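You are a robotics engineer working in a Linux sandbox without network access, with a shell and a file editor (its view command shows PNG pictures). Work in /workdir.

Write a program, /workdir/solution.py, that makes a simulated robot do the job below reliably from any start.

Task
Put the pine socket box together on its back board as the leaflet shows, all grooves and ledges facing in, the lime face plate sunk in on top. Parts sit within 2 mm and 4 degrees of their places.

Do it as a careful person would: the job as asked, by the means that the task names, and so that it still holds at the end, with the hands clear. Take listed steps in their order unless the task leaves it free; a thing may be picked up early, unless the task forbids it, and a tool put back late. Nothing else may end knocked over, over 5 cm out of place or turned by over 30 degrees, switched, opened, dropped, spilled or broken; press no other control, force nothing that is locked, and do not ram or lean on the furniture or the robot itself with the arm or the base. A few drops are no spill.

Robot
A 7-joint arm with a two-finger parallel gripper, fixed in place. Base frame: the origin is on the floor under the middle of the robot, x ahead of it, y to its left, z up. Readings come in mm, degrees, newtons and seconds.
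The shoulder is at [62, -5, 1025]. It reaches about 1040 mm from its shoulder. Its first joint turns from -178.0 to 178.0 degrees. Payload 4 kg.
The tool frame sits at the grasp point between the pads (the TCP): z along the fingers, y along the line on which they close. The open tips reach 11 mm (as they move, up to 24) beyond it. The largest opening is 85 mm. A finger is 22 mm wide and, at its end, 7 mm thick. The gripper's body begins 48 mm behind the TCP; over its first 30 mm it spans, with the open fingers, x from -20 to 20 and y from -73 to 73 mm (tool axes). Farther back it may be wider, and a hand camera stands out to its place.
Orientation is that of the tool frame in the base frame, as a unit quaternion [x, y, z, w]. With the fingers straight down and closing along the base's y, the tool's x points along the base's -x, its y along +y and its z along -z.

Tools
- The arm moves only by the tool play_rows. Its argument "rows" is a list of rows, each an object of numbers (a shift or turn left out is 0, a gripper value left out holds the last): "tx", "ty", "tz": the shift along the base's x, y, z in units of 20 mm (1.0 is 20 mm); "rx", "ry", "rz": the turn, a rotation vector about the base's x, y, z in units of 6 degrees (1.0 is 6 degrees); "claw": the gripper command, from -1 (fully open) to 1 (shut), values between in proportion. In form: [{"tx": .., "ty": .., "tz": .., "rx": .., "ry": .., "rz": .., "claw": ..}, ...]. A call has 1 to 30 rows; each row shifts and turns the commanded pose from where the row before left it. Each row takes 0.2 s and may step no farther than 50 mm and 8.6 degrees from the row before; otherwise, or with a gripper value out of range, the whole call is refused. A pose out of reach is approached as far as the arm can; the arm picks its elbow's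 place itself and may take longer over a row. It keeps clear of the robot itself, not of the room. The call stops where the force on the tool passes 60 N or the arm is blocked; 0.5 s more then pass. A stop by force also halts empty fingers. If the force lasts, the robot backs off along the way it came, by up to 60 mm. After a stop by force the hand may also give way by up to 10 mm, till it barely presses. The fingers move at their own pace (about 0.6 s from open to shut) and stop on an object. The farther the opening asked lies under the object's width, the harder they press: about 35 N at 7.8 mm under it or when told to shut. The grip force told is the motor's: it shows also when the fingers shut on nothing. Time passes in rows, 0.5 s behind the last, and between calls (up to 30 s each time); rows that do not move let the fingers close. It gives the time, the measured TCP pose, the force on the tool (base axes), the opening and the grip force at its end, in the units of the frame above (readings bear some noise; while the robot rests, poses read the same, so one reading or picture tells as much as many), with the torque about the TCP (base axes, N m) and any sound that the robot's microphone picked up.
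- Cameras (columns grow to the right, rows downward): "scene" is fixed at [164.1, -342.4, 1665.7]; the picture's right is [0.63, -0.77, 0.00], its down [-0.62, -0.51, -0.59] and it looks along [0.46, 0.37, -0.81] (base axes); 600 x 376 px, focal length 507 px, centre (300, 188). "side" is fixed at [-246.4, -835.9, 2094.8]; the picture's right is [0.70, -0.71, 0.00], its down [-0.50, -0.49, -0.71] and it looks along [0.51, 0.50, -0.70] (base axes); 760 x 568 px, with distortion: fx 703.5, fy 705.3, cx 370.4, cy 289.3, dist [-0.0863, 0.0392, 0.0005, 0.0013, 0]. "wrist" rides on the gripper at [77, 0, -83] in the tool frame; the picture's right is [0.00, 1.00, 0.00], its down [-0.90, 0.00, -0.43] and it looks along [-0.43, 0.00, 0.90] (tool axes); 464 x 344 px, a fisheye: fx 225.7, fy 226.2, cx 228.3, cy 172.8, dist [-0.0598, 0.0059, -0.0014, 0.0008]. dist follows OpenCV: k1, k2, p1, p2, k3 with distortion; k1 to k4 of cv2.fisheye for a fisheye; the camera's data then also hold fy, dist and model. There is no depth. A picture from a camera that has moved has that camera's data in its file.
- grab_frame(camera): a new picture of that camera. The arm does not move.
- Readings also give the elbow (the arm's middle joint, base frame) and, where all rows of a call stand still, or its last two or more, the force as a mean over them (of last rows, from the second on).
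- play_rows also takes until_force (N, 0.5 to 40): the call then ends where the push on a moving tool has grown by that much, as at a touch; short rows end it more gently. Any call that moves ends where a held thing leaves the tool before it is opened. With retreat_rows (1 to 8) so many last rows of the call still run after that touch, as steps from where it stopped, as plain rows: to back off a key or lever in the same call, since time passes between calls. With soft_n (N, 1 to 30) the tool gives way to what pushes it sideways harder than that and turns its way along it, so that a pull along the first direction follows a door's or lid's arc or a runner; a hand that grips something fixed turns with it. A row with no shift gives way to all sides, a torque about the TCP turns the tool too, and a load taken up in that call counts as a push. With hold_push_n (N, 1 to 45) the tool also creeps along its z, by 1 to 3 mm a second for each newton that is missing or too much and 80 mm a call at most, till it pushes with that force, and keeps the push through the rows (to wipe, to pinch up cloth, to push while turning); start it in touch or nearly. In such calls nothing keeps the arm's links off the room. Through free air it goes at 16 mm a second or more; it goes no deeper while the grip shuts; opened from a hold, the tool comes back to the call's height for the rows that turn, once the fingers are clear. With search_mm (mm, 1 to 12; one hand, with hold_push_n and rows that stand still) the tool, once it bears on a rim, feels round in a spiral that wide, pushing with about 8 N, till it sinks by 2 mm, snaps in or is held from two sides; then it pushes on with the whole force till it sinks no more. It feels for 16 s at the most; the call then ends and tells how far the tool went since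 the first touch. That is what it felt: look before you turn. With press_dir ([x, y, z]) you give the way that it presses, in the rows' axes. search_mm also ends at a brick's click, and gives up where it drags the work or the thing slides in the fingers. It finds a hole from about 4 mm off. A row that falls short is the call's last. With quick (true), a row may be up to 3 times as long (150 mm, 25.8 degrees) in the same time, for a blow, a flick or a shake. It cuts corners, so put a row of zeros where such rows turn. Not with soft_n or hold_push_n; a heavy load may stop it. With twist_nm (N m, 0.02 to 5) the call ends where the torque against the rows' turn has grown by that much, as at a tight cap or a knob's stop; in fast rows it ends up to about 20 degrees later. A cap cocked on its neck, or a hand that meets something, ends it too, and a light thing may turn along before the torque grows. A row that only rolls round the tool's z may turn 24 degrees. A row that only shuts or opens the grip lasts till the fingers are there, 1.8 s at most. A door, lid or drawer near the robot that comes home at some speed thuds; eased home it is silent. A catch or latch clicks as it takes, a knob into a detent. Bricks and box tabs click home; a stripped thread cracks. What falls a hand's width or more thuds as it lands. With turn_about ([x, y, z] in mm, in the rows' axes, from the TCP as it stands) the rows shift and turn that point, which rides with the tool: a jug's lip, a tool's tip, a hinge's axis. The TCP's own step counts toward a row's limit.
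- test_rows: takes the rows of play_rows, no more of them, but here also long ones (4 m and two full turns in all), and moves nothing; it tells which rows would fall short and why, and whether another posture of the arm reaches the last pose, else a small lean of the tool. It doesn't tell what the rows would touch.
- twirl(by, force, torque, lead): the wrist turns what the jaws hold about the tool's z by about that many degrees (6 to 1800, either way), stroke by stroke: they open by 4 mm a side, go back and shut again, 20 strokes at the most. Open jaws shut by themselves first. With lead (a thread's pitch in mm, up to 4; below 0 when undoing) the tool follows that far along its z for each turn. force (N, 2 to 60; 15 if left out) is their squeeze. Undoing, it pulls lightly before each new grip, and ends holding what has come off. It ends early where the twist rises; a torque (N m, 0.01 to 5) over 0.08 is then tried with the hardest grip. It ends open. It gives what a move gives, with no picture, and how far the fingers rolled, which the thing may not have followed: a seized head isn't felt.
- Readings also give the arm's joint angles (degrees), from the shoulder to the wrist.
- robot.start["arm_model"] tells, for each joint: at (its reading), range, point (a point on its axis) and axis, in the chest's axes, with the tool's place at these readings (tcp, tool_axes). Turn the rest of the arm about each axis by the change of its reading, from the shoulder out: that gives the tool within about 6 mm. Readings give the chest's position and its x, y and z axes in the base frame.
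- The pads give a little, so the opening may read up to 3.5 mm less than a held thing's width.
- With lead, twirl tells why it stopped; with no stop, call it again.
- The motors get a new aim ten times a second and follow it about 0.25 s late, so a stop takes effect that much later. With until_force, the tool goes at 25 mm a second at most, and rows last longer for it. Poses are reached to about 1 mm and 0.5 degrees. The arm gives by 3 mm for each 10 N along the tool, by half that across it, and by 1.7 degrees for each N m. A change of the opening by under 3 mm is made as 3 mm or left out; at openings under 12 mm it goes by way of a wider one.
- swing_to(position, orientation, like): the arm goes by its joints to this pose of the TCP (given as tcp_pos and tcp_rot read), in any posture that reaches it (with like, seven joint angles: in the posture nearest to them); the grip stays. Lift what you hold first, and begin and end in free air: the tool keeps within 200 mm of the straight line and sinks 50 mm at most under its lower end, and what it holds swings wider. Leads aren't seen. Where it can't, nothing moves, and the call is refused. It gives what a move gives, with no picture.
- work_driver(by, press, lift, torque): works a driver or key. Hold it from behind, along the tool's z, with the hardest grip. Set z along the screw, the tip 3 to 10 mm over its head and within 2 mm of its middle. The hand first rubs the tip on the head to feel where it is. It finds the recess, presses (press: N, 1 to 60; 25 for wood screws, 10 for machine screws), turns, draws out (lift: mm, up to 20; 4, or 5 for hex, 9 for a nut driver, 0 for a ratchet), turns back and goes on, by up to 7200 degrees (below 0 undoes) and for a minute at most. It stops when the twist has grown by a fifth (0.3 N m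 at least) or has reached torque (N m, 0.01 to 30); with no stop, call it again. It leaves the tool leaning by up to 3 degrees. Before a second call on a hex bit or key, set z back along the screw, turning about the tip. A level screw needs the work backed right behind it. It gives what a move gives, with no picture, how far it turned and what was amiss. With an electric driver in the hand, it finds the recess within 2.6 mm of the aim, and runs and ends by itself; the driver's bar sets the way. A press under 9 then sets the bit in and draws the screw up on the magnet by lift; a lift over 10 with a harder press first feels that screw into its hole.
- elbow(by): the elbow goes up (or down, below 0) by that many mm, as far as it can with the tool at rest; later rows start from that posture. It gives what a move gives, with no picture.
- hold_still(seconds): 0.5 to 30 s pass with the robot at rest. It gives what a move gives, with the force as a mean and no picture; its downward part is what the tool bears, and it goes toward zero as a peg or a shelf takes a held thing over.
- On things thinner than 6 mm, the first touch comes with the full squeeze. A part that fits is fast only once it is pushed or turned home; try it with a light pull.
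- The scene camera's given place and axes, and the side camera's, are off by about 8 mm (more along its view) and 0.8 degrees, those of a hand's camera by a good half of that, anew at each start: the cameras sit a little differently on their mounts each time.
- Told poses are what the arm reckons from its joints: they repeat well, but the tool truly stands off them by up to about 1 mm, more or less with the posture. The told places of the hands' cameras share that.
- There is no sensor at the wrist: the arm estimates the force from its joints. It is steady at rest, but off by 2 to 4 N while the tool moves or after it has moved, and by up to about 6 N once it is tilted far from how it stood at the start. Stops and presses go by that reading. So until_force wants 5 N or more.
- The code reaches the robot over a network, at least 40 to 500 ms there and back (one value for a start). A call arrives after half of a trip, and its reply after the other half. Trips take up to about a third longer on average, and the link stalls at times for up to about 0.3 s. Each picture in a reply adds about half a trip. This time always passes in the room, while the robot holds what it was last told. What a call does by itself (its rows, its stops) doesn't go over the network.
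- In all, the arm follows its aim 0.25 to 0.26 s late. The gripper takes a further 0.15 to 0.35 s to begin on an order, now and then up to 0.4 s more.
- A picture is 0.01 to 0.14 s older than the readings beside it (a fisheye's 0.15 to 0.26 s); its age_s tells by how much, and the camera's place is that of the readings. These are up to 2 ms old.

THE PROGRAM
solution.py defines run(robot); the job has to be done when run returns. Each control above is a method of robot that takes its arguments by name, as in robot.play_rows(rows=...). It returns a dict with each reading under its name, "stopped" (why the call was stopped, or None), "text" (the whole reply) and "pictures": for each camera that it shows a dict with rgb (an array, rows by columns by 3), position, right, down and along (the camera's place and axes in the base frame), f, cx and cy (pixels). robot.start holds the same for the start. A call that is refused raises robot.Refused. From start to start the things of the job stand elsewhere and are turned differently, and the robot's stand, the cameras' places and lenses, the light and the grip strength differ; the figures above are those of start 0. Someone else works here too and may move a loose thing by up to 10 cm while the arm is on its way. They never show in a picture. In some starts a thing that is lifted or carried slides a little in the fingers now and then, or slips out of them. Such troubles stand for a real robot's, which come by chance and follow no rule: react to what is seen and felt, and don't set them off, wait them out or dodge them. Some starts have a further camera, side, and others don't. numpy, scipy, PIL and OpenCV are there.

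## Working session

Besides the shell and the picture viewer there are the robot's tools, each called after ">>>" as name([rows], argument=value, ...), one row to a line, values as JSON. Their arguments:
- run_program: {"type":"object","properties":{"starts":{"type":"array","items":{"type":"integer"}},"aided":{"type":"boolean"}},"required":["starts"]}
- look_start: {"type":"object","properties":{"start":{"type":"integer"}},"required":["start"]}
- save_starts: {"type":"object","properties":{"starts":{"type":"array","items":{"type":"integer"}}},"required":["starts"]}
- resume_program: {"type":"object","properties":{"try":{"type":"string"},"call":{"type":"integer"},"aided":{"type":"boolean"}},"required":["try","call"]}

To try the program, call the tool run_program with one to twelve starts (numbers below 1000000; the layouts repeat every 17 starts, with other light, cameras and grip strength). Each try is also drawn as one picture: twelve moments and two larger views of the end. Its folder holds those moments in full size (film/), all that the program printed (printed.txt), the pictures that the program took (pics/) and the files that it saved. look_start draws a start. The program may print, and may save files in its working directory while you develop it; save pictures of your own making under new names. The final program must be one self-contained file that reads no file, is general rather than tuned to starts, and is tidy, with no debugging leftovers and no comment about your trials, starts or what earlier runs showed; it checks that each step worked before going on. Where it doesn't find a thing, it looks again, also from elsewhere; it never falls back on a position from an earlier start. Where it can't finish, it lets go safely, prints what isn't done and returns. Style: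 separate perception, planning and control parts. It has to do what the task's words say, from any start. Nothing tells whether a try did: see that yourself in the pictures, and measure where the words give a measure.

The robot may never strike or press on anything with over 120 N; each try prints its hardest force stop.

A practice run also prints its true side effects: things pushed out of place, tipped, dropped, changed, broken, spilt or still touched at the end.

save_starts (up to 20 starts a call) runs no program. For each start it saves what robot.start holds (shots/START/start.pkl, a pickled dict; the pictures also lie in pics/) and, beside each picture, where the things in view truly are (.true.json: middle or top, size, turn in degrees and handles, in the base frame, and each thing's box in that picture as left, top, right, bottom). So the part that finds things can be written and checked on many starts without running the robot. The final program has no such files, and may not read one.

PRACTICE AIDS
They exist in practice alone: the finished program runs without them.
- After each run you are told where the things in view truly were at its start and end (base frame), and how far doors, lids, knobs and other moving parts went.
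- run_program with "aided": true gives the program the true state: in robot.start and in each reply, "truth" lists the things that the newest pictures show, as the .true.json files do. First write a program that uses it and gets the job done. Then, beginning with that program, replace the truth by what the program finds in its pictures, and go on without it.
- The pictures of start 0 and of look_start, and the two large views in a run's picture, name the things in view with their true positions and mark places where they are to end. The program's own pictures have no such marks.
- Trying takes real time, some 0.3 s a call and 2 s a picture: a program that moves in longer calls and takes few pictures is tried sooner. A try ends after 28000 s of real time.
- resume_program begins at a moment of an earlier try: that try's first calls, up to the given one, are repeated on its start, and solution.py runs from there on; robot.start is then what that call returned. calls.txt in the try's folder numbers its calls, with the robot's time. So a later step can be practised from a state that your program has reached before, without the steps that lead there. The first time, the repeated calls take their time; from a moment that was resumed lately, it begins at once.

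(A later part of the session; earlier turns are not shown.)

```bash
cd /workdir && cat src/d_plan.py
```

```text
# ======================================================================
# Planning: the kit, the scene, and where the hand can go
# ======================================================================

@dataclass
class Grip:
    tool: np.ndarray  # the tool's pose in the part's frame
    width: float      # what the fingers close on
    cost: float

    @property
    def opening(self):
        return min(self.width + (18 if self.width < 10 else 24 if self.width < 20 else 14), 85)


@dataclass(eq=False)
class Kind:
    """One sort of part, and how it is held and mounted."""
    shape: Shape
    colour: int
    faces: list                                # the ways up in which it can lie on the table
    same: list                                 # the turns that leave it the same
    seats: list = field(default_factory=list)  # its places, in the board's frame
    entry: float = 0.0                         # how far over its seat it first meets the box
    grips: list = field(default_factory=list)

    @property
    def name(self):
        return self.shape.name

    @property
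    def handed(self):
        """Whether it has a face that must look into the box."""
        return len(self.same) == 1


def top_grips(shape, width, depth, yaws, offsets, x=0.0, cost=0.0):
    """Grips from above that reach that deep, shifted along the tool's x and pitched about the pads."""
    pads = shape.high[2] - depth / 2
    return [Grip(tool_down(x, 0, pads, yaw) @ pose(offset, pitch=pitch) @ pose(z=depth / 2 - tip_reach(width)),
                 width, cost + 0.5 * rank + abs(pitch) / 10)
            for yaw in yaws for rank, offset in enumerate(offsets) for pitch in (0, 8, -8, 16, -16, 25, -25)]


def side_grip(width, closing, approach, tip, cost):
    """The grip that closes along one direction and comes along another, with the fingertips at tip."""
    T = np.eye(4)
    T[:3, :3] = np.column_stack([np.cross(closing, approach), closing, approach])
    T[:3, 3] = tip - tip_reach(width) * approach
    return Grip(T, width, cost)


def turning_grips(shape):
    """Grips from all round, square or at 45 degrees, with which a part that lies wrongly can be stood up."""
    found = []
    for axis, sign, angle in itertools.product(range(3), (1, -1), np.radians(range(0, 360, 45))):
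        closing = sign * np.eye(3)[axis]
        approach = np.roll([0, np.cos(angle), np.sin(angle)], axis).round(6)
        if np.count_nonzero(approach) == 1:
            depth = np.minimum(shape.high - 2, 20 - shape.high)
        else:
            depth = np.minimum(shape.high - 10, 0)
        grip = side_grip(shape.size[axis], closing, approach, np.sign(approach) * depth, 5)
        body = Solids([(hand_boxes(0)[:3], grip.tool)])
        if grip.width < 65 and body.gap_to(Solids([(shape.hull, pose())])) > 4:
            found.append(grip)
    return found


def lying_dowel_grips():
    """The dowel across the tips, and in one corner of the pads, from where it can be turned upright."""
    across, slanted = np.array([0, 1.0, 0]), unit(np.array([1.0, 0, -1.0]))
    return [side_grip(6, across, np.eye(3)[0], np.array([2.3, 0, 0]), 3)] + [
        side_grip(6, sign * across, slanted, np.array([-5.5, 0, 3.0]), 5) for sign in (1, -1)]


BLOCKS = Kind(BLOCK, TAN, FACES[:1], HALF_TURNS[:2])
DOWELS = Kind(DOWEL, TAN, FACES[2:3], [T @ pose(yaw=yaw) for T in HALF_TURNS[::2] for yaw in range(0, 360, 30)],
              [pose(x, y, 6) for x, y in HOLES], 9, top_grips(DOWEL, 6, 15, [0], [0]) + lying_dowel_grips())
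SIDES = Kind(SIDE, RED, FACES, [pose()], [pose(0, -33, 20, 180), pose(0, 33, 20)], 21,
             top_grips(SIDE, 14, 20, [0, 180], [15, 30, -10, -30]) + turning_grips(SIDE))
ENDS = Kind(END, TAN, FACES, [pose()], [pose(-92, 0, 20, 90), pose(92, 0, 20, -90)], 40,
            top_grips(END, 12, 20, [0, 180], [0, 8, -8]) + turning_grips(END))
PLATES = Kind(PLATE, LIME, FACES[:1], HALF_TURNS, [pose(z=39)], 3,
              top_grips(PLATE, 22, 7, [90, 270], [0], 30) + top_grips(PLATE, 22, 3.3, [90, 270], [0], 30, cost=3))
STEPS = DOWELS, SIDES, ENDS, PLATES
BLOCK_HOLES = [pose(x, 0, 13) for x in (-60, -20, 20, 60)]


def corner_first(shape):
    """Poses, from its seat, that work a plate into its recess.

    One corner dips in and is pushed against both walls; then the far end and the far edge are laid down.
    """
    corner = pose(*shape.high[:2], shape.low[2])
    return [corner @ pose(x, y, z, 0, pitch, roll) @ inv(corner) for x, y, z, pitch, roll in (
        (-2.2, -2.2, 6.0, 2, -6), (-2.2, -2.2, 1.3, 2, -6), (1.4, 1.6, 1.3, 2, -6), (1.4, 1.6, 1.3, 0, -6),
        (0.0, 1.6, 1.3, 0, -4), (0.0, 1.6, 1.1, 0, 0), (0.0, 0.0, 1.1, 0, 0))]


@dataclass(eq=False)
class Thing:
    kind: Kind
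    local: np.ndarray      # its pose on its carrier, or in the base frame if it has none
    carrier: object = None  # the board, the dowel block or the arm
    seat: int = None       # which of its kind's seats it sits in

    @property
    def pose(self):
        return self.local if self.carrier is None else self.carrier.pose @ self.local

    def put(self, local, carrier=None, seat=None):
        self.local, self.carrier, self.seat = local, carrier, seat


class Scene:
    """What is known of the table and of the things on it."""

    def __init__(self):
        self.table = None
        self.leaflet = []
        self.board = None
        self.plate_rest = None
        self.things = []

    @property
    def level(self):
        return self.table[1][2, 3]

    @property
    def region(self):
        corners = apply(self.table[1], self.table[0].corners)[:, :2]
        return corners.min(0) - 30, corners.max(0) + 30

    def loose(self, kind):
        return [t for t in self.things if t.kind is kind and t.seat is None]

    def mounted(self):
        return [t for t in self.things if t.seat is not None]

    def empty_seats(self, kind):
        return sorted(set(range(len(kind.seats))) - {t.seat for t in self.things if t.kind is kind})

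    def box(self, but=()):
        """The board with what is mounted on it, as one shape."""
        return Group("box", [(BOARD, np.eye(4))] + [(t.kind.shape, t.local) for t in self.mounted() if t not in but])

    def bodies(self, but=()):
        """(shape, pose) of all that stands on the table, less the things given and what they carry."""
        found = [(LEAFLET, T) for T in self.leaflet]
        found += [(t.kind.shape, t.pose) for t in self.things if t not in but and t.carrier not in but]
        if self.board not in but:
            found += [(BOARD, self.board.pose), (JIG, self.board.pose @ pose(z=JIG.high[2] - BOARD_HEIGHT))]
        if self.plate_rest is not None:
            found.append((PLATE_REST, self.plate_rest))
        return found

    def obstacles(self, but=()):
        """All that the hand must keep off, with the wall behind the table and the room beyond its ends."""
        table, T = self.table
        x, y = table.high[:2]
        room = np.array([[x, x + 200, -y - 400, y + 400, -60, 900], [-x, x, y + 35, y + 400, -60, 280],
                         [-x, x, -y - 400, -y - 35, -60, 280]])
        return Solids([(table.boxes, T), (room, T)] + [
            (grown(shape.boxes, 6) if shape is LEAFLET else shape.boxes if shape is PLATE_REST else shape.hull, at)
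            for shape, at in self.bodies(but)])


@dataclass
class Transfer:
    """How to take a thing to a goal."""
    cost: float
    thing: Thing
    grip: Grip
    pick: np.ndarray   # the tool's pose when the fingers close
    same: np.ndarray   # the turn of the thing's frame, one that leaves it the same, in which the grip is meant
    goal: np.ndarray   # the pose of that frame at the end
    final: bool        # False if the goal is only a spot on the table, for a new grip


class Planner:
    """Finds tool poses and ways between them that are in reach and clear of the scene."""

    HOVER = 65.0
    MARGIN = 18.0

    def __init__(self, start, scene):
        self.scene = scene
        model = start["arm_model"]
        joints = np.array(model["point"])
        self.base = joints[0, :2] + start["chest position"][:2]
        self.shoulder = np.r_[self.base, joints[1, 2] + start["chest position"][2]]
        self.upper_arm, self.forearm = norm(joints[3] - joints[1]), norm(joints[5] - joints[3])
        self.hand_length = norm(joints[5] - model["tcp"])

    # ---- the arm's reach

    def wrist(self, T):
        return T[:3, 3] - self.hand_length * T[:3, 2] - self.shoulder

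    def slack(self, T):
        """How much farther the arm could stretch at this pose."""
        return self.upper_arm + self.forearm - 9 - norm(self.wrist(T))

    def posture(self, T):
        """With the elbow up: the lean of the upper arm, the bend of the wrist and the turn of the last joint."""
        wrist = self.wrist(T)
        along = min((self.upper_arm ** 2 - self.forearm ** 2 + wrist @ wrist) / (2 * norm(wrist)), self.upper_arm)
        out = unit(wrist)
        elbow = along * out + np.sqrt(self.upper_arm ** 2 - along ** 2) * unit(UP - out * out[2])
        x, y, z = unit(wrist - elbow) @ T[:3, :3]
        return np.degrees([np.arctan2(elbow[:2] @ unit(wrist[:2]), elbow[2]), np.arccos(z), np.arctan2(y, x)])

    def strain(self, T):
        """A cost for nearing the arm's limits; infinite beyond them."""
        slack = self.slack(T)
        lean, bend, turn = self.posture(T)
        if not 0 < slack < 440 or lean < 8 or not 22 < bend < 110 or abs(turn) > 165:
            return np.inf
        return max(0, 25 - slack) / 10 + max(0, abs(turn) - 140) / 20 + max(0, 16 - lean) / 8

    def heading(self, T):
        """The tool's yaw, counted so that it runs on evenly over the range of the last joint."""
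        near = np.degrees(np.arctan2(*self.wrist(T)[1::-1])) + 180 + self.posture(T)[2]
        return near + wrap(yaw_of(T) - near)

    def toward_base(self, T, distance):
        return shifted(T, *(distance * unit(self.base - T[:2, 3])))

    def pulled_in(self, T):
        for distance in range(0, 400, 10):
            if self.slack(self.toward_base(T, distance)) > 0:
                return self.toward_base(T, distance)
        return T

    # ---- ways through free air

    def path(self, start, goal, step):
        """Poses along a straight line; the hand turns the way that keeps the last joint in its range."""
        yaw0, yaw1 = self.heading(start), self.heading(goal)
        lean0, lean1 = (untwist(pose(yaw=-yaw) @ T @ pose(pitch=180)) * [0, 0, 0, 1, 1, 1]
                        for yaw, T in ((yaw0, start), (yaw1, goal)))
        shift = goal[:3, 3] - start[:3, 3]
        count = int(np.ceil(max(norm(shift) / step, (abs(yaw1 - yaw0) + norm(lean1 - lean0)) / 8, 1)))
        return [pose(*(start[:3, 3] + t * shift), yaw0 + t * (yaw1 - yaw0))
                @ twist(lean0 + t * (lean1 - lean0)) @ pose(pitch=180) for t in np.arange(1, count + 1) / count]

    @staticmethod
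    def clearance(poses, gap, obstacles, held=None):
        """The least gap between the obstacles and the hand, with what it holds, over some tool poses."""
        hand = hand_boxes(gap)
        return min(Solids([(hand, T)] + ([(held.kind.shape.hull, T @ held.local)] if held else [])).gap_to(obstacles)
                   for T in poses)

    def route(self, start, goal, gap, held=None):
        """Poses that lead up, across and down to the goal, or None."""
        obstacles = self.scene.obstacles(but=[held])
        floor = min(self.clearance([start, goal], gap, obstacles, held), 1) - 1
        step = 18 if held else 30
        best, least = None, np.inf
        for rise, pull in sorted(itertools.product((0, 25, 60, 120, 220), (0, 90, 200)), key=sum):
            if rise + pull >= least:
                break
            up, over = (self.pulled_in(at_height(T, max(start[2, 3], goal[2, 3]) + rise)) for T in (start, goal))
            stops = [up, self.toward_base(up, pull), self.toward_base(over, pull), over]
            across = [T for a, b in zip(stops, stops[1:]) if not np.allclose(a, b) for T in self.path(a, b, step)]
            path = self.path(start, up, 20) + across + self.path(over, goal, 20)
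            room = self.clearance(across + [up], gap, obstacles, held)
            cost = rise + pull + 20 * max(0, self.MARGIN - room) + 150 * sum(np.isinf(self.strain(T)) for T in path)
            if cost < least and self.clearance(path, gap, obstacles, held) > floor:
                best, least = path, cost
        return best

    def viewpoint(self, points, offset, yaw, gap):
        """A free tool pose near that yaw, with the camera looking at the points from about that offset; or None."""
        options, middle = [], points.mean(0)
        outward = np.r_[unit(middle[:2] - self.base), 0]
        for turn, pitch in itertools.product(range(-180, 180, 30), (0, -20, 20, 40)):
            R = tool_down(0, 0, 0, yaw + turn) @ pose(pitch=pitch)
            for lift, pull in itertools.product((0, -40, 40, 100), (0, -50, 50, 120, 220)):
                eye = middle + offset + lift * UP - pull * outward
                x, y, z = ((points - eye) @ R[:3, :3]).T
                aside = np.degrees([np.arctan2(-x, z), np.arctan2(y, np.hypot(x, z))]).T - [10, 0]
                options.append((np.square(aside / [16, 35]).sum(1).max() + abs(turn) / 90 + abs(pitch) / 40
                                + (abs(lift) + abs(pull)) / 40, shifted(R, *(eye - apply(R, HAND_CAMERA)))))
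        obstacles = self.scene.obstacles()
        for cost, T in sorted(((cost + self.strain(T), T) for cost, T in options), key=lambda option: option[0]):
            if np.isfinite(cost) and self.clearance([T], gap, obstacles) > self.MARGIN:
                return T
        return None

    # ---- grips

    def station_cost(self, T, gap, rise, obstacles):
        """The cost of working at a tool pose and of coming down to it from that high."""
        if T[2, 2] > -0.6:
            return np.inf
        poses = [T, shifted(T, z=rise / 2), shifted(T, z=rise)]
        strain = max(map(self.strain, poses[::2]))
        room = self.clearance(poses, gap, obstacles) if np.isfinite(strain) else -np.inf
        return strain + max(0, 6 - room) / 2 + 2 * max(0, 1 - room) if room > -0.8 else np.inf

    def placing(self, kind, grip, goal, obstacles):
        """(cost, pose) of the best way round to mount a part at the goal with this grip."""
        options = []
        for same in kind.same:
            T = goal @ same @ grip.tool
            off_centre = norm((apply(T, HAND_CAMERA) - self.scene.board.pose[:3, 3])[:2])
            options.append((self.station_cost(T, grip.width + 14, kind.entry + 30, obstacles) + off_centre / 100,
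                            goal @ same))
        return min(options, key=lambda option: option[0])

    def picking(self, thing, grip, tool, obstacles):
        """(cost, tool pose, turn of the thing's frame) of the best way to take a thing with this grip.

        Where it can't be taken squarely, the hand leans and the closing pads right it.
        """
        pads = pose(z=tip_reach(0) - 10)
        for leans in ((0,), (10, -10), (18, -18)) if thing.kind.handed and grip.width < 20 else ((0,),):
            options = []
            for same, lean in itertools.product(thing.kind.same, leans):
                T = thing.pose @ same @ grip.tool @ pads @ pose(roll=lean) @ inv(pads)
                cost = self.station_cost(T, grip.opening, self.HOVER, obstacles) + 0.6 * abs(lean)
                change = norm(untwist(inv(tool) @ T)[3:]) if np.isfinite(cost) else 0
                options.append((cost + change / 400 + 0.3 * (change > 4), T, same))
            best = min(options, key=lambda option: option[0])
            if np.isfinite(best[0]):
                break
        return best

    def transfer(self, thing, goal, tool):
        """The cheapest transfer of a thing straight to its seat, the tool being where it is; or None."""
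        obstacles = self.scene.obstacles(but=[thing])
        best = None
        for grip in sorted(thing.kind.grips, key=lambda option: option.cost):
            if best and grip.cost >= best.cost:
                break
            place_cost, placed = self.placing(thing.kind, grip, goal, obstacles)
            if np.isfinite(place_cost):
                pick_cost, pick, same = self.picking(thing, grip, tool, obstacles)
                if grip.cost + pick_cost + place_cost < (best.cost if best else np.inf):
                    best = Transfer(grip.cost + pick_cost + place_cost, thing, grip, pick, same, placed, True)
        return best

    def free_spots(self, thing):
        """Points on the bare table, well in reach, with the most room all round; the best first."""
        table, T = self.scene.table
        obstacles = Solids([(shape.hull, at) for shape, at in self.scene.bodies(but=[thing])])
        edge = thing.kind.shape.high.max() / 2 + 35
        spots = apply(T, [(x, y, 0) for x, y in itertools.product(
            *(np.arange(edge - half, half - edge, 20) for half in table.high[:2]))])
        column = np.array([[-1.0, 1, -1, 1, 0, 200]])
        worth = np.array([min(Solids([(column, pose(*p))]).gap_to(obstacles), 110) - norm(p - thing.pose[:3, 3]) / 10
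                          - abs(norm(p[:2] - self.base) - 500) / 5 for p in spots])
        while np.isfinite(worth.max()):
            spot = spots[worth.argmax()]
            yield spot
            worth[norm(spots - spot, axis=1) < 70] = -np.inf

    def lying_poses(self, thing, spot):
        """The poses in which a thing could be put down at a spot."""
        shape, (table, T) = thing.kind.shape, self.scene.table
        others = Solids([(other.hull, at) for other, at in self.scene.bodies(but=[thing])])
        poses = [pose(*spot, yaw) @ shape.resting(face, 0) for face in thing.kind.faces for yaw in range(0, 360, 45)]
        return [at for at in poses if Solids([(shape.hull, at)]).gap_to(others) > 12
                and np.all(abs(apply(inv(T) @ at, shape.corners))[:, :2] < table.high[:2] - 10)]

    def regrip(self, thing, goal, tool, spot):
        """The first of the cheapest chain of transfers that reaches the seat by way of poses at a spot; or None."""
        kind, obstacles = thing.kind, self.scene.obstacles(but=[thing])
        poses = self.lying_poses(thing, spot)
        poses = [T @ same for T in poses for same in kind.same if abs((T @ same)[2, 1]) < 0.1 or kind.handed]
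        if not poses:
            return None
        costs = np.array([[self.station_cost(T @ grip.tool, grip.opening, self.HOVER, obstacles)
                           for grip in kind.grips] for T in poses])
        gripping = np.array([grip.cost for grip in kind.grips])
        seating = np.array([self.placing(kind, grip, goal, obstacles)[0] for grip in kind.grips])
        held = seating
        for _ in range(4):
            onward = (costs + gripping + held).min(1).reshape(-1, 1 if kind.handed else 4)
            via = costs + np.repeat(onward.min(1), onward.shape[1])[:, None] + 3
            held = np.minimum(seating, via.min(0))
        best = None
        for grip, column in zip(kind.grips, via.T):
            if grip.cost + column.min() < (best.cost if best else np.inf):
                pick_cost, pick, same = self.picking(thing, grip, tool, obstacles)
                if grip.cost + pick_cost + column.min() < (best.cost if best else np.inf):
                    best = Transfer(grip.cost + pick_cost + column.min(), thing, grip, pick, same,
                                    poses[column.argmin()], False)
        return best

    def toward(self, thing, goal, tool):
        """The transfer to make next: to the seat, or to a spot on the table if that makes the rest easier."""
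        plans = [self.transfer(thing, goal, tool)]
        if not plans[0] or plans[0].cost > 8:
            for spot in itertools.islice(self.free_spots(thing), 5):
                plans.append(self.regrip(thing, goal, tool, spot))
                if any(plans) and len(plans) > 2:
                    break
        return min(filter(None, plans), key=lambda plan: plan.cost, default=None)

    def next_mount(self, kind, tool):
        """(thing, seat) to do next, such that the other things of the kind also suit the seats that are left."""
        things, seats = self.scene.loose(kind), self.scene.empty_seats(kind)
        if not kind.handed:
            return min(things, key=lambda thing: thing.carrier is not None), seats[0]
        plans = [[self.transfer(t, self.scene.board.pose @ kind.seats[s], tool) for s in seats] for t in things]
        costs = np.array([[plan.cost if plan else 100 for plan in row] for row in plans])
        row, column = min(zip(*linear_sum_assignment(costs)), key=lambda pair: costs[pair])
        return things[row], seats[column]
```

```bash
cd /workdir && cat src/e_arm.py src/f_job.py
```

```text
# ======================================================================
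# Control: the arm
# ======================================================================

class Setback(Exception):
    """A step went wrong; it can be tried again."""


class Stuck(Exception):
    """The job can't be finished."""


class Arm:
    """Moves the tool and keeps track of the pose that it was last told."""

    def __init__(self, robot, planner):
        self.robot, self.planner = robot, planner
        self.reading = robot.start
        self.aim = self.pose
        self.hand_eye = HandEye()
        self.hand_eye.pairs.append((self.pose, Picture(robot.start["pictures"]["wrist"]).told))
        self.hand_eye.solve()

    @property
    def pose(self):
        T = pose(*self.reading["tcp_pos"])
        T[:3, :3] = Rotation.from_quat(self.reading["tcp_rot"]).as_matrix()
        return T

    @property
    def gap(self):
        return self.reading["finger_gap"]

    @property
    def force(self):
        return np.array(self.reading["wrist_force"], float)

    def wait(self, seconds):
        self.reading = self.robot.hold_still(seconds=seconds)

    def view(self):
        """A picture from the hand camera, taken once the tool has come to rest in free air."""
        self.wait(1.0)
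        self.aim = self.pose
        view = View(self.robot.grab_frame(camera="wrist")["pictures"]["wrist"], self.hand_eye, self.gap)
        self.hand_eye.pairs.append((self.pose, view.told))
        return view

    def play(self, path, gap=None, **options):
        """Run through the poses of a path. Returns why the arm stopped early, or None."""
        for first in range(0, len(path), 30):
            poses = [self.aim] + path[first:first + 30]
            rows = []
            for a, b in zip(poses, poses[1:]):
                values = np.r_[(b - a)[:3, 3] / 20, untwist(b @ inv(a))[3:] / 6]
                rows.append(dict(zip(("tx", "ty", "tz", "rx", "ry", "rz"), map(float, values))))
                if gap is not None:
                    rows[-1]["claw"] = float(np.clip(1 - gap / 42.5, -1, 1))
            self.reading = self.robot.play_rows(rows=rows, **options)
            self.aim = poses[-1]
            stop = self.reading["stopped"] or ("out of reach" if "out of reach" in self.reading["text"] else None)
            if stop or "hold_push_n" in options:
                self.aim = self.pose
                return stop
        return None

    def move(self, goal, step=20.0, **options):
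        """Go straight to the goal."""
        return self.play(self.planner.path(self.aim, goal, step), **options)

    def home_in(self, goal):
        """Come down to a goal in free air in stages, each making up for what the last one missed."""
        for above in (1.5, 0.0):
            self.move(shifted(goal, z=above), step=3.0)
            self.wait(0.5)
            self.aim = self.pose

    def grip(self, gap):
        self.play([self.aim], gap)

    def centre_wrist(self, height):
        """Rise to that height and turn the last joint to the middle of its range."""
        self.move(at_height(self.aim, height), gap=85)
        start, turn = self.aim, -self.reading["joint angles"][6]
        count = int(abs(turn) / 8) + 1
        self.play([start @ pose(yaw=-turn * (k + 1) / count) for k in range(count)])


# ======================================================================
# Control: the job
# ======================================================================

LIKELY = 0.5
PROBES = ((0, 0), (0, 0.7), (0, -0.7), (0.7, 0), (-0.7, 0), (0.6, 1.1), (-0.6, -1.1), (-1.1, 0.6), (1.1, -0.6))
SURVEY_HEIGHT = 1060.0
SURVEY_ARCS = ((470, 35, (44, 22, 0, -22, -44)), (540, 20, (-60, -35, -10, 10, 35, 60)))
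CALIBRATION_LOOKS = (((40, -20, 170), 90), ((-20, -50, 190), 135), ((-60, 0, 150), 180),
                     ((20, 50, 155), 180), ((40, 20, 155), 270), ((-30, 40, 190), 240))


class Job:
    """Looks the table over, then mounts the parts one by one and checks each."""

    def __init__(self, robot):
        self.scene = Scene()
        self.planner = Planner(robot.start, self.scene)
        self.arm = Arm(robot, self.planner)
        self.held = None
        self.mislaid = []

    # ---- going and looking

    def go(self, goal, gap=None):
        """Go to a pose in free air, round whatever is in the way."""
        path = self.planner.route(self.arm.aim, goal, max(self.arm.gap, gap or 0), self.held)
        if path is None:
            raise Setback("there is no free way for the hand")
        stop = self.arm.play(path, gap)
        self.check_grip()
        if stop:
            raise Setback(f"the arm was stopped: {stop}")

    def look(self, point, offset, yaw=None):
        """A list of one view of a point from about that offset; empty if there is no room for the hand."""
        yaw = yaw_of(self.arm.aim) if yaw is None else yaw
        T = self.planner.viewpoint(np.array(point), np.array(offset), yaw, self.arm.gap)
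        if T is None:
            return []
        self.go(T)
        return [self.arm.view()]

    def sweep(self, aside):
        """Views of the whole table, from points shifted that far from the robot's side of it."""
        table, T = self.scene.table
        stations = apply(T, [(0, y, 0) for y in np.linspace(-1, 1, 5) * (table.high[1] - 110)])
        if norm(stations[0] - self.arm.aim[:3, 3]) > norm(stations[-1] - self.arm.aim[:3, 3]):
            stations = stations[::-1]
        return [view for point in stations for view in self.look(point, (aside[0], aside[1], 290), 180)]

    # ---- finding

    def survey(self):
        """Find the table, the leaflet, the board and the parts, and calibrate the hand camera on the board."""
        scene, arm = self.scene, self.arm
        arm.centre_wrist(SURVEY_HEIGHT)
        views = []
        for radius, pitch, bearings in SURVEY_ARCS:
            for bearing in bearings:
                arm.move(pose(*self.planner.base, 0, bearing) @ tool_down(radius, 0, SURVEY_HEIGHT, 180)
                         @ pose(pitch=pitch), step=40)
                views.append(arm.view())
            arm.hand_eye.solve()
            scene.table = find_table(views, table_height(views))
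            board = scene.table and find_board(Overview(views, *scene.region), scene.level)
            if board is not None:
                break
        else:
            raise Stuck("the back board was not found")
        scene.board = Thing(None, board)
        scene.leaflet = find_leaflet(Overview(views, *scene.region), scene.level)
        views += self.calibrate_on_board()
        scene.table = find_table(views, scene.board.pose[2, 3] - BOARD_HEIGHT)
        scene.leaflet = find_leaflet(Overview(views, *scene.region), scene.level) or scene.leaflet
        self.take_stock(views)

    def calibrate_on_board(self):
        board, views = self.scene.board, []
        for lift in (0, 25):
            for offset, yaw in CALIBRATION_LOOKS:
                views += self.look(board.pose[:3, 3], offset + lift * UP, yaw)
            for _ in range(2):
                fit = calibrate(self.arm.hand_eye, board.pose, views)
                board.put(fit.pose)
            if fit.support > 0.75:
                return views
        raise Stuck("the back board could not be measured")

    def take_stock(self, views):
        """Find every loose part, looking from further places while some are missing."""
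        wanted = {BLOCKS: 1, PLATES: 1, SIDES: 2, ENDS: 2}
        for aside in ((-40, 0), (-130, 70), (0, -70)):
            views = views + self.sweep(aside)
            for kind, count in wanted.items():
                missing = count - len(self.scene.loose(kind))
                found = self.find(kind, views, self.scene.region, missing, rests=kind.rests[:1]) if missing else []
                for T in found:
                    self.enter(Thing(kind, T))
            if all(len(self.scene.loose(kind)) == count for kind, count in wanted.items()):
                return

    def enter(self, thing):
        self.scene.things.append(thing)
        if thing.kind is BLOCKS:
            self.scene.things += [Thing(DOWELS, hole, thing) for hole in BLOCK_HOLES]
        if thing.kind is PLATES:
            self.scene.plate_rest = at_height(thing.pose, self.scene.level + PLATE_REST.high[2])

    def find(self, kind, views, region, count=1, but=(), rests=None):
        """The poses of up to count things of a kind that lie on the table within the region."""
        others = self.scene.bodies(but)
        found = [match for rest in rests or kind.rests
                 for match in find_things(kind, shifted(rest, z=self.scene.level), views, region, others, count)]
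        return [T for score, T in sorted(found, key=lambda match: -match[0])[:count] if score > LIKELY]

    def spot(self, thing, views, radius):
        """Look for a loose thing in the views, round where it was. Returns whether it was found."""
        middle = thing.pose[:2, 3]
        radius += thing.kind.shape.high[0]
        for T in self.find(thing.kind, views, (middle - radius, middle + radius), but=[thing]):
            same = min((T @ pose(yaw=yaw) for yaw in ((0,) if thing.kind.handed else (0, 180))),
                       key=lambda option: norm(untwist(inv(thing.pose) @ option)[3:]))
            thing.put(same)
            return True
        return False

    def seek(self, thing):
        """Find a thing that is not where it was: first round that place, then on the whole table."""
        point = np.r_[thing.pose[:2, 3], self.scene.level]
        views = self.look(point, (-60, 70, 250)) + self.look(point, (-20, -70, 250))
        if self.spot(thing, views, 160):
            return
        for aside in ((-40, 0), (-130, 70), (0, -70)):
            views += self.sweep(aside)
            for T in self.find(thing.kind, views, self.scene.region, but=[thing]):
                return thing.put(T)
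        raise Stuck(f"the {thing.kind.name} was not found again")

    def inspect(self, thing):
        """Look at a thing from both of its sides, to tell which way its grooves and ledge face."""
        for _ in range(3):
            point, across = thing.pose[:3, 3], thing.pose[:3, 1]
            views = [view for side in (1, -1) for view in self.look(point, 80 * side * across + 165 * UP)]
            if self.spot(thing, views, 30):
                return
            self.seek(thing)

    def track_box(self, views, but=()):
        """Follow the board, which has some play in its jig, by all that shows of the box."""
        board, others = self.scene.board, [(t.kind.shape, t.pose) for t in but]
        fit = fit_pose(self.scene.box(but), board.pose, views, (1, 1, 0.7, 0.05, 0.05, 1), others)
        if fit.support > LIKELY:
            board.put(fit.pose)

    # ---- holding

    def check_grip(self):
        if self.held and self.arm.gap < self.held.kind.width - 4:
            raise Setback(f"the {self.held.kind.name} is not between the fingers")

    def measure_hold(self, view):
        """Find how the held thing sits between the pads; it may have slid in their plane."""
        thing = self.held
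        self.check_grip()
        closing = np.round(abs(thing.local[1, :3]))
        sigma = np.r_[np.where(closing, 0.5, 1.5), np.where(closing, 2, 0.7)]
        others = self.scene.bodies(but=[thing])
        fits = [fit_pose(thing.kind.shape, view.tool @ thing.local, [view], sigma, others, span)
                for span in (None, np.r_[9 * (1 - closing), 9 * closing])]
        fit = fits[1] if fits[1].support > fits[0].support + 0.08 else fits[0]
        if fit.support > 0.4 and thing.kind is not DOWELS:
            thing.put(inv(view.tool) @ fit.pose, self.arm)

    def approach(self, thing, goal):
        """Bring the open fingers just over a thing, following it if it has been moved. Returns the transfer."""
        landmark = thing.carrier if thing.kind is DOWELS else thing
        heights = [Planner.HOVER, 28]
        for _ in range(10):
            plan = self.planner.toward(thing, goal, self.arm.aim)
            if plan is None:
                raise Stuck(f"the {thing.kind.name} can't be taken from where it is")
            if not heights:
                return plan
            before = landmark.pose
            self.go(shifted(plan.pick, z=heights.pop(0)), thing.kind.opening)
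            if not self.spot(landmark, [self.arm.view()], 30):
                self.seek(landmark)
            if norm(untwist(inv(before) @ landmark.pose)) > 8:
                heights = [Planner.HOVER, 28]
                if thing.kind.handed:
                    self.inspect(thing)
        raise Setback(f"the {thing.kind.name} does not stay where it is seen")

    def pick(self, plan):
        arm, thing, kind = self.arm, plan.thing, plan.thing.kind
        self.go(shifted(plan.pick, z=28))
        if arm.move(shifted(plan.pick, z=4), step=5, until_force=8):
            raise Setback(f"the fingers met something on their way to the {kind.name}")
        arm.home_in(plan.pick)
        arm.grip(0)
        hold = inv(plan.grip)
        hold[[0, 2], 3] = (inv(arm.pose) @ thing.pose)[[0, 2], 3]
        if abs(arm.gap - kind.width) > 3:
            raise Setback(f"the fingers missed the {kind.name}")
        self.held = thing
        thing.put(hold, arm)
        arm.move(shifted(arm.aim, z=14), step=3)
        arm.move(shifted(arm.aim, z=14), step=7)
        self.measure_hold(arm.view())

    def release(self):
        """Take the load off the fingers, open them and rise."""
        arm, thing = self.arm, self.held
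        arm.move(at_height(arm.aim, arm.pose[2, 3] + 0.3))
        thing.put(thing.pose)
        self.held = None
        arm.grip(arm.gap + 14)
        arm.move(self.planner.pulled_in(shifted(arm.aim, z=30)), step=8)

    def tool_for(self, goal, height=0.0):
        """The tool's pose that has the held thing that high over the goal."""
        return shifted(goal @ inv(self.held.local), z=height)

    def height_over(self, goal):
        return self.held.pose[2, 3] - goal[2, 3]

    def set_down(self, spot):
        for height in (25, 8):
            self.go(self.tool_for(spot, height))
            self.measure_hold(self.arm.view())
        self.arm.move(self.tool_for(spot, -5), step=2, until_force=6)
        self.release()

    def lower(self, goal):
        """Lower the held part till it bears on something. Returns whether it is down at the goal."""
        drop = self.height_over(goal) + 5
        self.arm.move(shifted(self.arm.aim, z=-drop), step=max(1.5, drop / 28), until_force=6)
        self.check_grip()
        return self.height_over(goal) < 1.3

    def enter_straight(self, goal):
        """Lower the held part; where it meets a rim, lift it and try a little to the side."""
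        arm, kind = self.arm, self.held.kind
        for x, y in PROBES:
            arm.home_in(self.tool_for(goal @ pose(x, y), kind.entry + 2))
            if self.lower(goal) or self.height_over(goal) < kind.entry - 3 and self.lower(goal):
                return True
            if kind is DOWELS:
                arm.play([arm.aim] * 2, hold_push_n=10, search_mm=4)
                return self.height_over(goal) < 1.3 or self.lower(goal)
            arm.move(shifted(arm.aim, z=kind.entry + 4 - self.height_over(goal)), step=3)
        return False

    def enter_tilted(self, goal):
        """Work the held plate into its recess."""
        arm = self.arm
        stages = [self.tool_for(goal @ T) for T in corner_first(self.held.kind.shape)]
        arm.move(shifted(stages[0], z=3), step=3)
        arm.home_in(stages[0])
        path = [a @ twist(t * untwist(inv(a) @ b)) for a, b in zip(stages, stages[1:]) for t in (1 / 3, 2 / 3, 1, 1)]
        arm.play(path, until_force=10)
        return self.lower(goal) and tilt_of(self.held.pose) < 1.5

    def insert(self, seat):
        """Bring the held part into its seat, given in the board's frame."""
        arm, kind, board = self.arm, self.held.kind, self.scene.board
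        for _ in range(4):
            for height in (25, 8):
                self.go(self.tool_for(board.pose @ seat, kind.entry + height))
                view = arm.view()
                self.measure_hold(view)
                self.track_box([view], but=[self.held])
            goal = board.pose @ seat
            if self.enter_tilted(goal) if kind is PLATES else self.enter_straight(goal):
                return
            arm.move(shifted(arm.aim, z=kind.entry + 10 - self.height_over(goal)), step=3)
        raise Setback(f"the {kind.name} does not go in")

    # ---- mounting

    def check_seated(self, thing):
        """Whether a part that has been let go sits in its seat; if not, it counts as loose again."""
        kind, point = thing.kind, thing.pose[:3, 3]
        self.go(self.planner.pulled_in(shifted(self.arm.aim, z=35)))
        views = [self.arm.view()]
        if kind is not DOWELS:
            views += self.look(point, 0.8 * (self.scene.board.pose[:3, 3] - point) + (-50, 0, 160), 180)
        self.track_box(views, but=[thing])
        others = self.scene.bodies(but=[thing])
        fit = fit_pose(kind.shape, thing.pose, views, (2, 2, 2, 2, 2, 2), others)
        return fit

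    def mount(self, kind):
        scene = self.scene
        if not scene.loose(kind):
            raise Stuck(f"a {kind.name} is missing")
        if kind.handed and len(scene.loose(kind)) == 2:
            for thing in scene.loose(kind):
                self.inspect(thing)
        thing, seat = self.planner.next_mount(kind, self.arm.aim)
        while True:
            plan = self.approach(thing, scene.board.pose @ kind.seats[seat])
            local = inv(scene.board.pose) @ plan.goal
            self.pick(plan)
            if plan.final:
                break
            self.set_down(plan.goal)
        self.insert(local)
        self.release()
        thing.put(kind.seats[seat], scene.board, seat)
        self.check_seated(thing)

    def assemble(self):
        self.survey()
        for kind in STEPS:
            while self.scene.empty_seats(kind):
                self.mount(kind)
        self.go(self.planner.pulled_in(shifted(self.arm.aim, z=100)))


def run(robot):
    job = Job(robot)
    try:
        job.assemble()
    except (Stuck, Setback) as trouble:
        print(f"Not finished: {trouble}.")
        job.held = None
        job.arm.view()
        job.arm.move(shifted(job.arm.aim, z=60), gap=85)
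        point = np.r_[job.arm.aim[:2, 3], job.scene.level]
        job.look(point, (-60, 70, 250)), job.look(point, (-20, -70, 200))
```

```bash
cd /workdir && cat dev/dbg.py dev/sum.py dev/lib.py dev/m7.py dev/m8.py dev/m3.py dev/m2.py dev/b.sh; ls; ls runs 2>/dev/null | tail -30
```

```text
import pickle as _pk, time as _time, traceback as _tb
np.set_printoptions(precision=2, suppress=True, linewidth=200)
_OUT = open("log.txt", "w", buffering=1)
def log(*a): print(*a, file=_OUT)
def P4(T): return np.r_[T[:3, 3], Rotation.from_matrix(T[:3, :3]).as_euler('ZYX', degrees=True)]
_S = dict(n=0, tag='', truth=None, job=None, calls=0, known={}, t=0)
class _Spy:
    def __init__(s, r): s._r = r; s.start = r.start
    def __getattr__(s, k):
        f = getattr(s._r, k)
        def g(**kw):
            r = f(**kw); _S['calls'] += 1; _S['last'] = r; _S['t'] = r.get('time_s', _S['t'])
            if k == 'play_rows':
                extra = [l for l in r['text'].split('\n')[9:] if not l.startswith(('chest', 'joints', 'stopped in', 'elbow')) and l.strip()]
                opt = {a: b for a, b in kw.items() if a != 'rows'}
                if r['stopped'] or extra or opt: log(f"    #{_S['calls']} t={r['time_s']:.0f} {len(kw['rows'])} {opt} p={np.array(r['tcp_pos'])} F={np.array(r['wrist_force'])} gap={r['finger_gap']} {(r['stopped'] or '')[:110]}", str(extra)[:260] if extra else '')
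            return r
        return g
_view0 = Arm.view
def _view(self):
    v = _view0(self); r = _S['last']; data = r["pictures"]["wrist"]; h = self.hand_eye
    v.n = _S['n']; _S['n'] += 1; tr = r.get('truth'); tr = tr['things'] if isinstance(tr, dict) else tr
    _S['truth'] = tr; sc = _S['job'].scene
    with open('views.pkl', 'ab') as f:
        _pk.dump(dict(n=v.n, name=_S['tag'], pic=data, gap=self.gap, tool=self.pose, he=(h.offset, h.mount, h.correction), truth=tr, call=_S['calls'],
                      board=sc.board and sc.board.pose, things=[(t.kind.name, t.pose, t.seat, t is _S['job'].held) for t in sc.things], leaflet=sc.leaflet), f)
    cv2.imwrite(f"v{v.n:03d}_{_S['tag']}.jpg", data['rgb'][:, :, ::-1])
    return v
Arm.view = _view
def _true(thing):
    name = {'face plate': 'lime face plate'}.get(thing.kind.name, thing.kind.name)
    c = [t for t in _S['truth'] or [] if t['name'] == name]
    if not c: return ''
    t = min(c, key=lambda t: norm(np.array(t['centre']) - thing.pose[:3, 3]))
    return f"| true-mine {np.array(t['centre']) - thing.pose[:3, 3]} yaw {wrap(t['yaw'] - (90 if name == 'end piece' else 0) - yaw_of(thing.pose)):.1f} size {t.get('size')}"
def _wrap(cls, name, before=None, after=None, tag=True):
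    f = getattr(cls, name, None)
    if f is None: return
    def g(self, *a, **k):
        old = _S['tag']
        if tag: _S['tag'] = name
        b = before(self, *a, **k) if before else None
        try: r = f(self, *a, **k)
        finally: _S['tag'] = old
        if after: after(self, r, b, *a, **k)
        return r
    setattr(cls, name, g)
_fit0 = fit_pose
_FITS = []
def fit_pose(*a, **k):
    f = _fit0(*a, **k); _FITS.append(f); return f
_ft0 = find_things
def find_things(kind, rest, views, *a):
    r = _ft0(kind, rest, views, *a)
    if r: log(f'    find {kind.name} z{rest[2,3]:.0f} v{views[-1].n}x{len(views)}', ' '.join(f'{s:.2f}@{P4(T)[[0,1,3]].round(1)}' for s, T in r[:3]))
    return r
_job0 = Job.__init__
def _job(self, robot): _S['job'] = self; _job0(self, _Spy(robot))
Job.__init__ = _job
_wrap(Job, 'survey', after=lambda s, r, b: log('survey', P4(s.scene.board.pose), untwist(s.arm.hand_eye.correction), [(t.kind.name, P4(t.pose)[[0, 1, 3]].round()) for t in s.scene.things if t.kind is not DOWELS]))
_wrap(Job, 'mount', before=lambda s, k: log(f"MOUNT {k.name} #{_S['calls']} t={_S['t']:.0f}"))
_wrap(Job, 'spot', before=lambda s, t, *a: t.pose, after=lambda s, r, b, t, *a: log(f'  spot {t.kind.name} {r} moved {P4(inv(b) @ t.pose)[[0,1,2,3]]}', _true(t)), tag=False)
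_wrap(Job, 'seek', before=lambda s, t: log(f"  SEEK {t.kind.name} #{_S['calls']}"))
_wrap(Job, 'inspect'); _wrap(Job, 'approach'); _wrap(Job, 'insert'); _wrap(Job, 'set_down', before=lambda s, T: log('  SETDOWN', P4(T)))
_wrap(Job, 'pick', before=lambda s, p: log(f"  pick #{_S['calls']} cost {p.cost:.1f} final {p.final} at {P4(p.pick @ pose(pitch=180))}"))
_wrap(Job, 'measure_hold', before=lambda s, v: (s.held.local, len(_FITS)), after=lambda s, r, b, v: log(f'  hold v{v.n}', ' '.join(f'{untwist(v.tool[:3,:3].T.shape and inv(b[0]) @ inv(v.tool) @ f.pose)} {f.support:.2f}/{f.count}' for f in _FITS[b[1]:][-2:]), _true(s.held)), tag=False)
_wrap(Job, 'track_box', before=lambda s, *a, **k: s.scene.board.pose, after=lambda s, r, b, *a, **k: log(f'  box {P4(inv(b) @ s.scene.board.pose)[:4]} {_FITS[-1].support:.2f}/{_FITS[-1].count}'), tag=False)
_wrap(Arm, 'home_in', after=lambda s, r, b, g: log('  home_in err', untwist(s.pose @ inv(g))[3:], (s.pose - g)[:3, 3]), tag=False)
_wrap(Job, 'release', before=lambda s: log('  release', P4(inv(s.scene.board.pose) @ s.held.pose), s.arm.force))
_wrap(Job, 'check_seated', before=lambda s, t: t.pose, after=lambda s, r, b, t: log(f'  seated {P4(inv(t.pose) @ _FITS[-1].pose)} {_FITS[-1].support:.2f}/{_FITS[-1].count}', r if isinstance(r, bool) else '', _true(t)))
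_wrap(Job, 'lower', after=lambda s, r, b, g: log('  lower', r, P4(inv(g) @ s.held.pose)), tag=False)
for _E in (Setback, Stuck):
    def _init(self, *a, _n=_E.__name__): Exception.__init__(self, *a); log(f"!! {_n} #{_S['calls']} v{_S['n']} t={_S['t']:.0f}", *a)
    _E.__init__ = _init
_run0 = run
def run(robot):
    t0 = _time.time()
    try: _run0(robot)
    except Exception: log('!! EXC', _tb.format_exc()); print(_tb.format_exc()[-600:])
    log(f"END calls {_S['calls']} views {_S['n']} t={_S['t']:.0f} real {_time.time()-t0:.0f}")
import sys,glob,re
for d in sorted(glob.glob(f'/workdir/runs/{sys.argv[1]}*')):
    try: L=open(d+'/log.txt').read().split('\n')
    except: continue
    ev=[]; kind=''; pecks={}
    for l in L:
        if l.startswith('MOUNT'): kind=l.split()[1]; key=kind[0]+str(len(pecks)); pecks[key]=0
        if l.startswith('  lower'): pecks[key]+=1
        if l.startswith('!!') or 'SEEK' in l or 'SETDOWN' in l or 'RECOVER' in l: ev.append(f'[{kind}] '+l.strip()[:130])
        m=re.search(r'spot .* moved \[(.*?)\]',l)
        if m:
            v=[float(x) for x in m.group(1).split()]
            if max(map(abs,v))>6: ev.append(l.strip()[:90])
        m=re.search(r'hold (v\d+) \[(.*?)\] (\S+).*true-mine \[(.*?)\]',l)
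        if m:
            v=[float(x) for x in m.group(2).split()]; t=[float(x) for x in m.group(4).split()]
            if max(map(abs,t))>2.5 or (kind!='dowel' and max(map(abs,v))>1.8): ev.append(f'[{kind}] '+l.strip()[:170])
        if l.startswith('    #') and not re.search(r'force on the tool changed|since the first touch',l) and re.search(r'gap=\S+ +\S',l): ev.append(f'[{kind}] '+l.strip()[:330])
    print(d.split('/')[-1],L[-2],' '.join(f'{k[0]}{v}' for k,v in pecks.items()))
    for e in ev[:int(sys.argv[2]) if len(sys.argv)>2 else 8]: print('     ',e)
import sys, pickle, glob
_src = ''.join(open(f).read() for f in sorted(glob.glob('/workdir/src/*.py')))
open('/workdir/tmp/sol_all.py', 'w').write(_src)
sys.path.insert(0, '/workdir/tmp')
from sol_all import *
np.set_printoptions(precision=2, suppress=True, linewidth=200)
def P4(T): return np.r_[T[:3, 3], Rotation.from_matrix(T[:3, :3]).as_euler('ZYX', degrees=True)]
def entries(run):
    L = []
    with open(f'/workdir/runs/{run}/views.pkl', 'rb') as f:
        while True:
            try: L.append(pickle.load(f))
            except EOFError: return L
def load(run, last=True):
    L = entries(run); h = HandEye(); h.offset, h.mount, h.correction = L[-1]['he']; V = []
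    for e in L:
        v = View(e['pic'], h, e['gap']); v.name = e['name']; v.n = e['n']; v.truth = e['truth']; v.read = e['tool']; V.append(v)
    return V
def overlay(v, items, S=2, col=None):
    im = cv2.resize(v.rgb[:, :, ::-1], None, fx=S, fy=S, interpolation=cv2.INTER_CUBIC)
    for k, (shape, T) in enumerate(items):
        p = EdgeProbes(v, shape, T, [o for j, o in enumerate(items) if j != k], 0)
        for u in p.pixels: cv2.circle(im, tuple(((u + .5) * S - .5).round().astype(int)), 1, col or [(255, 255, 0), (255, 0, 255), (0, 255, 255), (255, 0, 0)][k % 4], -1)
    cv2.putText(im, f'{getattr(v,"n","")} {getattr(v,"name","")}', (5, 20), 0, .6, (0, 255, 255), 2)
    return im
def mont(out, ims, cols):
    ims = list(ims)
    while len(ims) % cols: ims.append(ims[0] * 0)
    cv2.imwrite(out, np.vstack([np.hstack(ims[i:i + cols]) for i in range(0, len(ims), cols)]))
from m3 import *
import time, pickle
from multiprocessing import Pool
def scene_of(r):
    V=load(r); TT=truth(V); b=[tpose(t) for t in TT if t['name']=='back board'][0]
    S=Scene(); S.board=Thing(None,b); S.table=(Shape('t',[[-218,218,-474,474,-60,0]],None,None),pose(b[0,3]-4,b[1,3]+110,740))
    lt=[t for t in TT if 'leaflet' in t['name']][0]; foot=pose(*lt['centre'][:2],740,lt['yaw'])@pose(y=-95); half=pose(z=141); face=foot@pose(roll=-20)@half; S.leaflet=[face,face@half@pose(roll=40)@inv(half)]
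    for t in TT:
        k={'long side':SIDES,'end piece':ENDS,'lime face plate':PLATES,'dowel block':BLOCKS}.get(t['name'])
        if k:
            th=Thing(k,tpose(t)); S.things.append(th)
            if k is BLOCKS: S.things+=[Thing(DOWELS,h,th) for h in BLOCK_HOLES]
            if k is PLATES: S.plate_rest=th.pose@pose(z=-8)
    return S
def one(r):
    S=scene_of(r); P=Planner(pickle.load(open('/workdir/shots/0/start.pkl','rb')),S); tool=tool_down(500,0,950,180); out=r[-2:]+':'; t0=time.time()
    for k in STEPS:
        while S.loose(k):
            th,seat=P.next_mount(k,tool); p=P.toward(th,S.board.pose@k.seats[seat],tool)
            if p:
                r1=P.route(tool,shifted(p.pick,z=65),p.grip.opening); th.put(inv(p.grip.tool),Thing(None,p.pick)); tool=shifted(p.goal@p.grip.tool,z=k.entry+25); r2=P.route(shifted(p.pick,z=30),tool,p.grip.width,th)
                out+=f' {k.name[0]}{p.cost:.0f}{"" if p.final else "R"}/{tilt_of(p.pick):.0f}/{len(r1) if r1 else "X"},{len(r2) if r2 else "X"}'
            else: out+=f' {k.name}NONE'
            th.put(k.seats[seat],S.board,seat)
    return out+' %.0fs'%(time.time()-t0)
if __name__=='__main__':
  with Pool(2) as p:
    for o in p.imap(one,RUNS): print(o)
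from lib import *
import sys
V=load(sys.argv[1]); E=entries(sys.argv[1])
for v,e in zip(V,E): print(v.n, P4(v.read@pose(pitch=180)).round(0), untwist(v.hand_eye.correction).round(1) if v.n==0 else '', P4(e['board']).round(1) if e['board'] is not None else '')
mont('../tmp/a.png',[overlay(v,[(BOARD,E[-1]['board'])],1) for v in V[5:17]],4)
from lib import *
from m2 import RUNS
def truth(V):
    T={}
    for v in V:
        for t in (v.truth['things'] if isinstance(v.truth,dict) else v.truth): T[t['name'],tuple(t['centre'])]=t
    return list(T.values())
SH={'long side':(SIDE,0),'end piece':(END,-90),'lime face plate':(PLATE,0),'dowel block':(BLOCK,0),'back board':(BOARD,0)}
def tpose(t):
    T=pose(*t['centre'],t['yaw']+SH[t['name']][1]); return shifted(T,z=6) if t['name']=='back board' else T
if __name__=='__main__':
  S={}
  for r in RUNS:
    V=load(r); h=V[0].hand_eye; h.pairs=[(v.read,v.told) for v in V]; TT=truth(V)
    b=[tpose(t) for t in TT if t['name']=='back board'][0]
    f=calibrate(h,b,V[10:]); print(r,P4(inv(b)@f.pose),'%.2f'%f.support,untwist(h.correction),h.offset[:2,3])
    px=V[2].image.reshape(-1,3); g=(px[:,1]>1.15*px[:,0])&(px[:,1]>px[:,2])&(px[:,1]>30)&(px[:,2]>.6*px[:,1]); ref=np.median(px[g],0); gain=ref[1]/ref*np.exp([-.28,0,-.15])
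    for t in TT:
        if t['name'] in SH:
            s=SH[t['name']][0]; P=np.c_[np.linspace(-.4,.4,20)*s.size[0],np.full(20,24 if s is PLATE else 2),np.full(20,s.high[2])]
        elif 'leaflet' in t['name']: P=np.c_[np.linspace(-190,190,20),np.full(20,-92),np.full(20,-125)]
        else: continue
        P=apply(tpose(t) if t['name'] in SH else pose(*t['centre'],t['yaw']),P)
        for v in V:
            u=v.pixels(P); ok=v.inside(u)&v.unblocked(P)
            if ok.any():
                c=sample(v.image,u[ok][None])[0]*gain+5; S.setdefault(t['name'],[]).append(np.c_[np.log(c[:,[0,2]]/c[:,1:2]),c[:,1]])
  for k,a in S.items(): print(k,np.percentile(np.vstack(a),[2,10,50,90,98],axis=0).T.tolist().__class__ and np.percentile(np.vstack(a),[2,10,50,90,98],axis=0).T.round(2).tolist())
from lib import *
RUNS=[f'009_start{s}' for s in range(17,26)]+[f'010_start{s}' for s in range(26,34)]
if __name__=='__main__':
    ims=[]
    for r in RUNS:
        V=load(r); im=V[2].rgb[:240,:,::-1].copy(); cv2.putText(im,r[-2:],(5,20),0,.6,(0,255,255),2); ims.append(im)
        px=V[2].rgb.reshape(-1,3).astype(float); g=(px[:,1]>1.2*px[:,0])&(px[:,1]>px[:,2])&(px[:,1]>30)&(px[:,2]>.6*px[:,1])
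        q=np.log(px[g]/px[g][:,1:2]); print(r,np.median(px[g],0),np.percentile(q[:,0],[5,50,95]),np.percentile(q[:,2],[5,50,95]))
    mont('../tmp/a.png',ims,4)
cd /workdir; cat src/*.py dev/dbg.py > solution.py; python3 -m py_compile solution.py
__pycache__
dev
dump.py
pics
runs
shots
solution.py
src
start0
tmp
008_start0
009_start17
009_start18
009_start19
009_start20
009_start21
009_start22
009_start23
009_start24
009_start25
010_start26
010_start27
010_start28
010_start29
010_start30
010_start31
010_start32
010_start33
011_start21
011_start24
012_start0
013_start34
013_start35
013_start36
013_start37
013_start38
013_start39
013_start40
013_start41
014_start35
```

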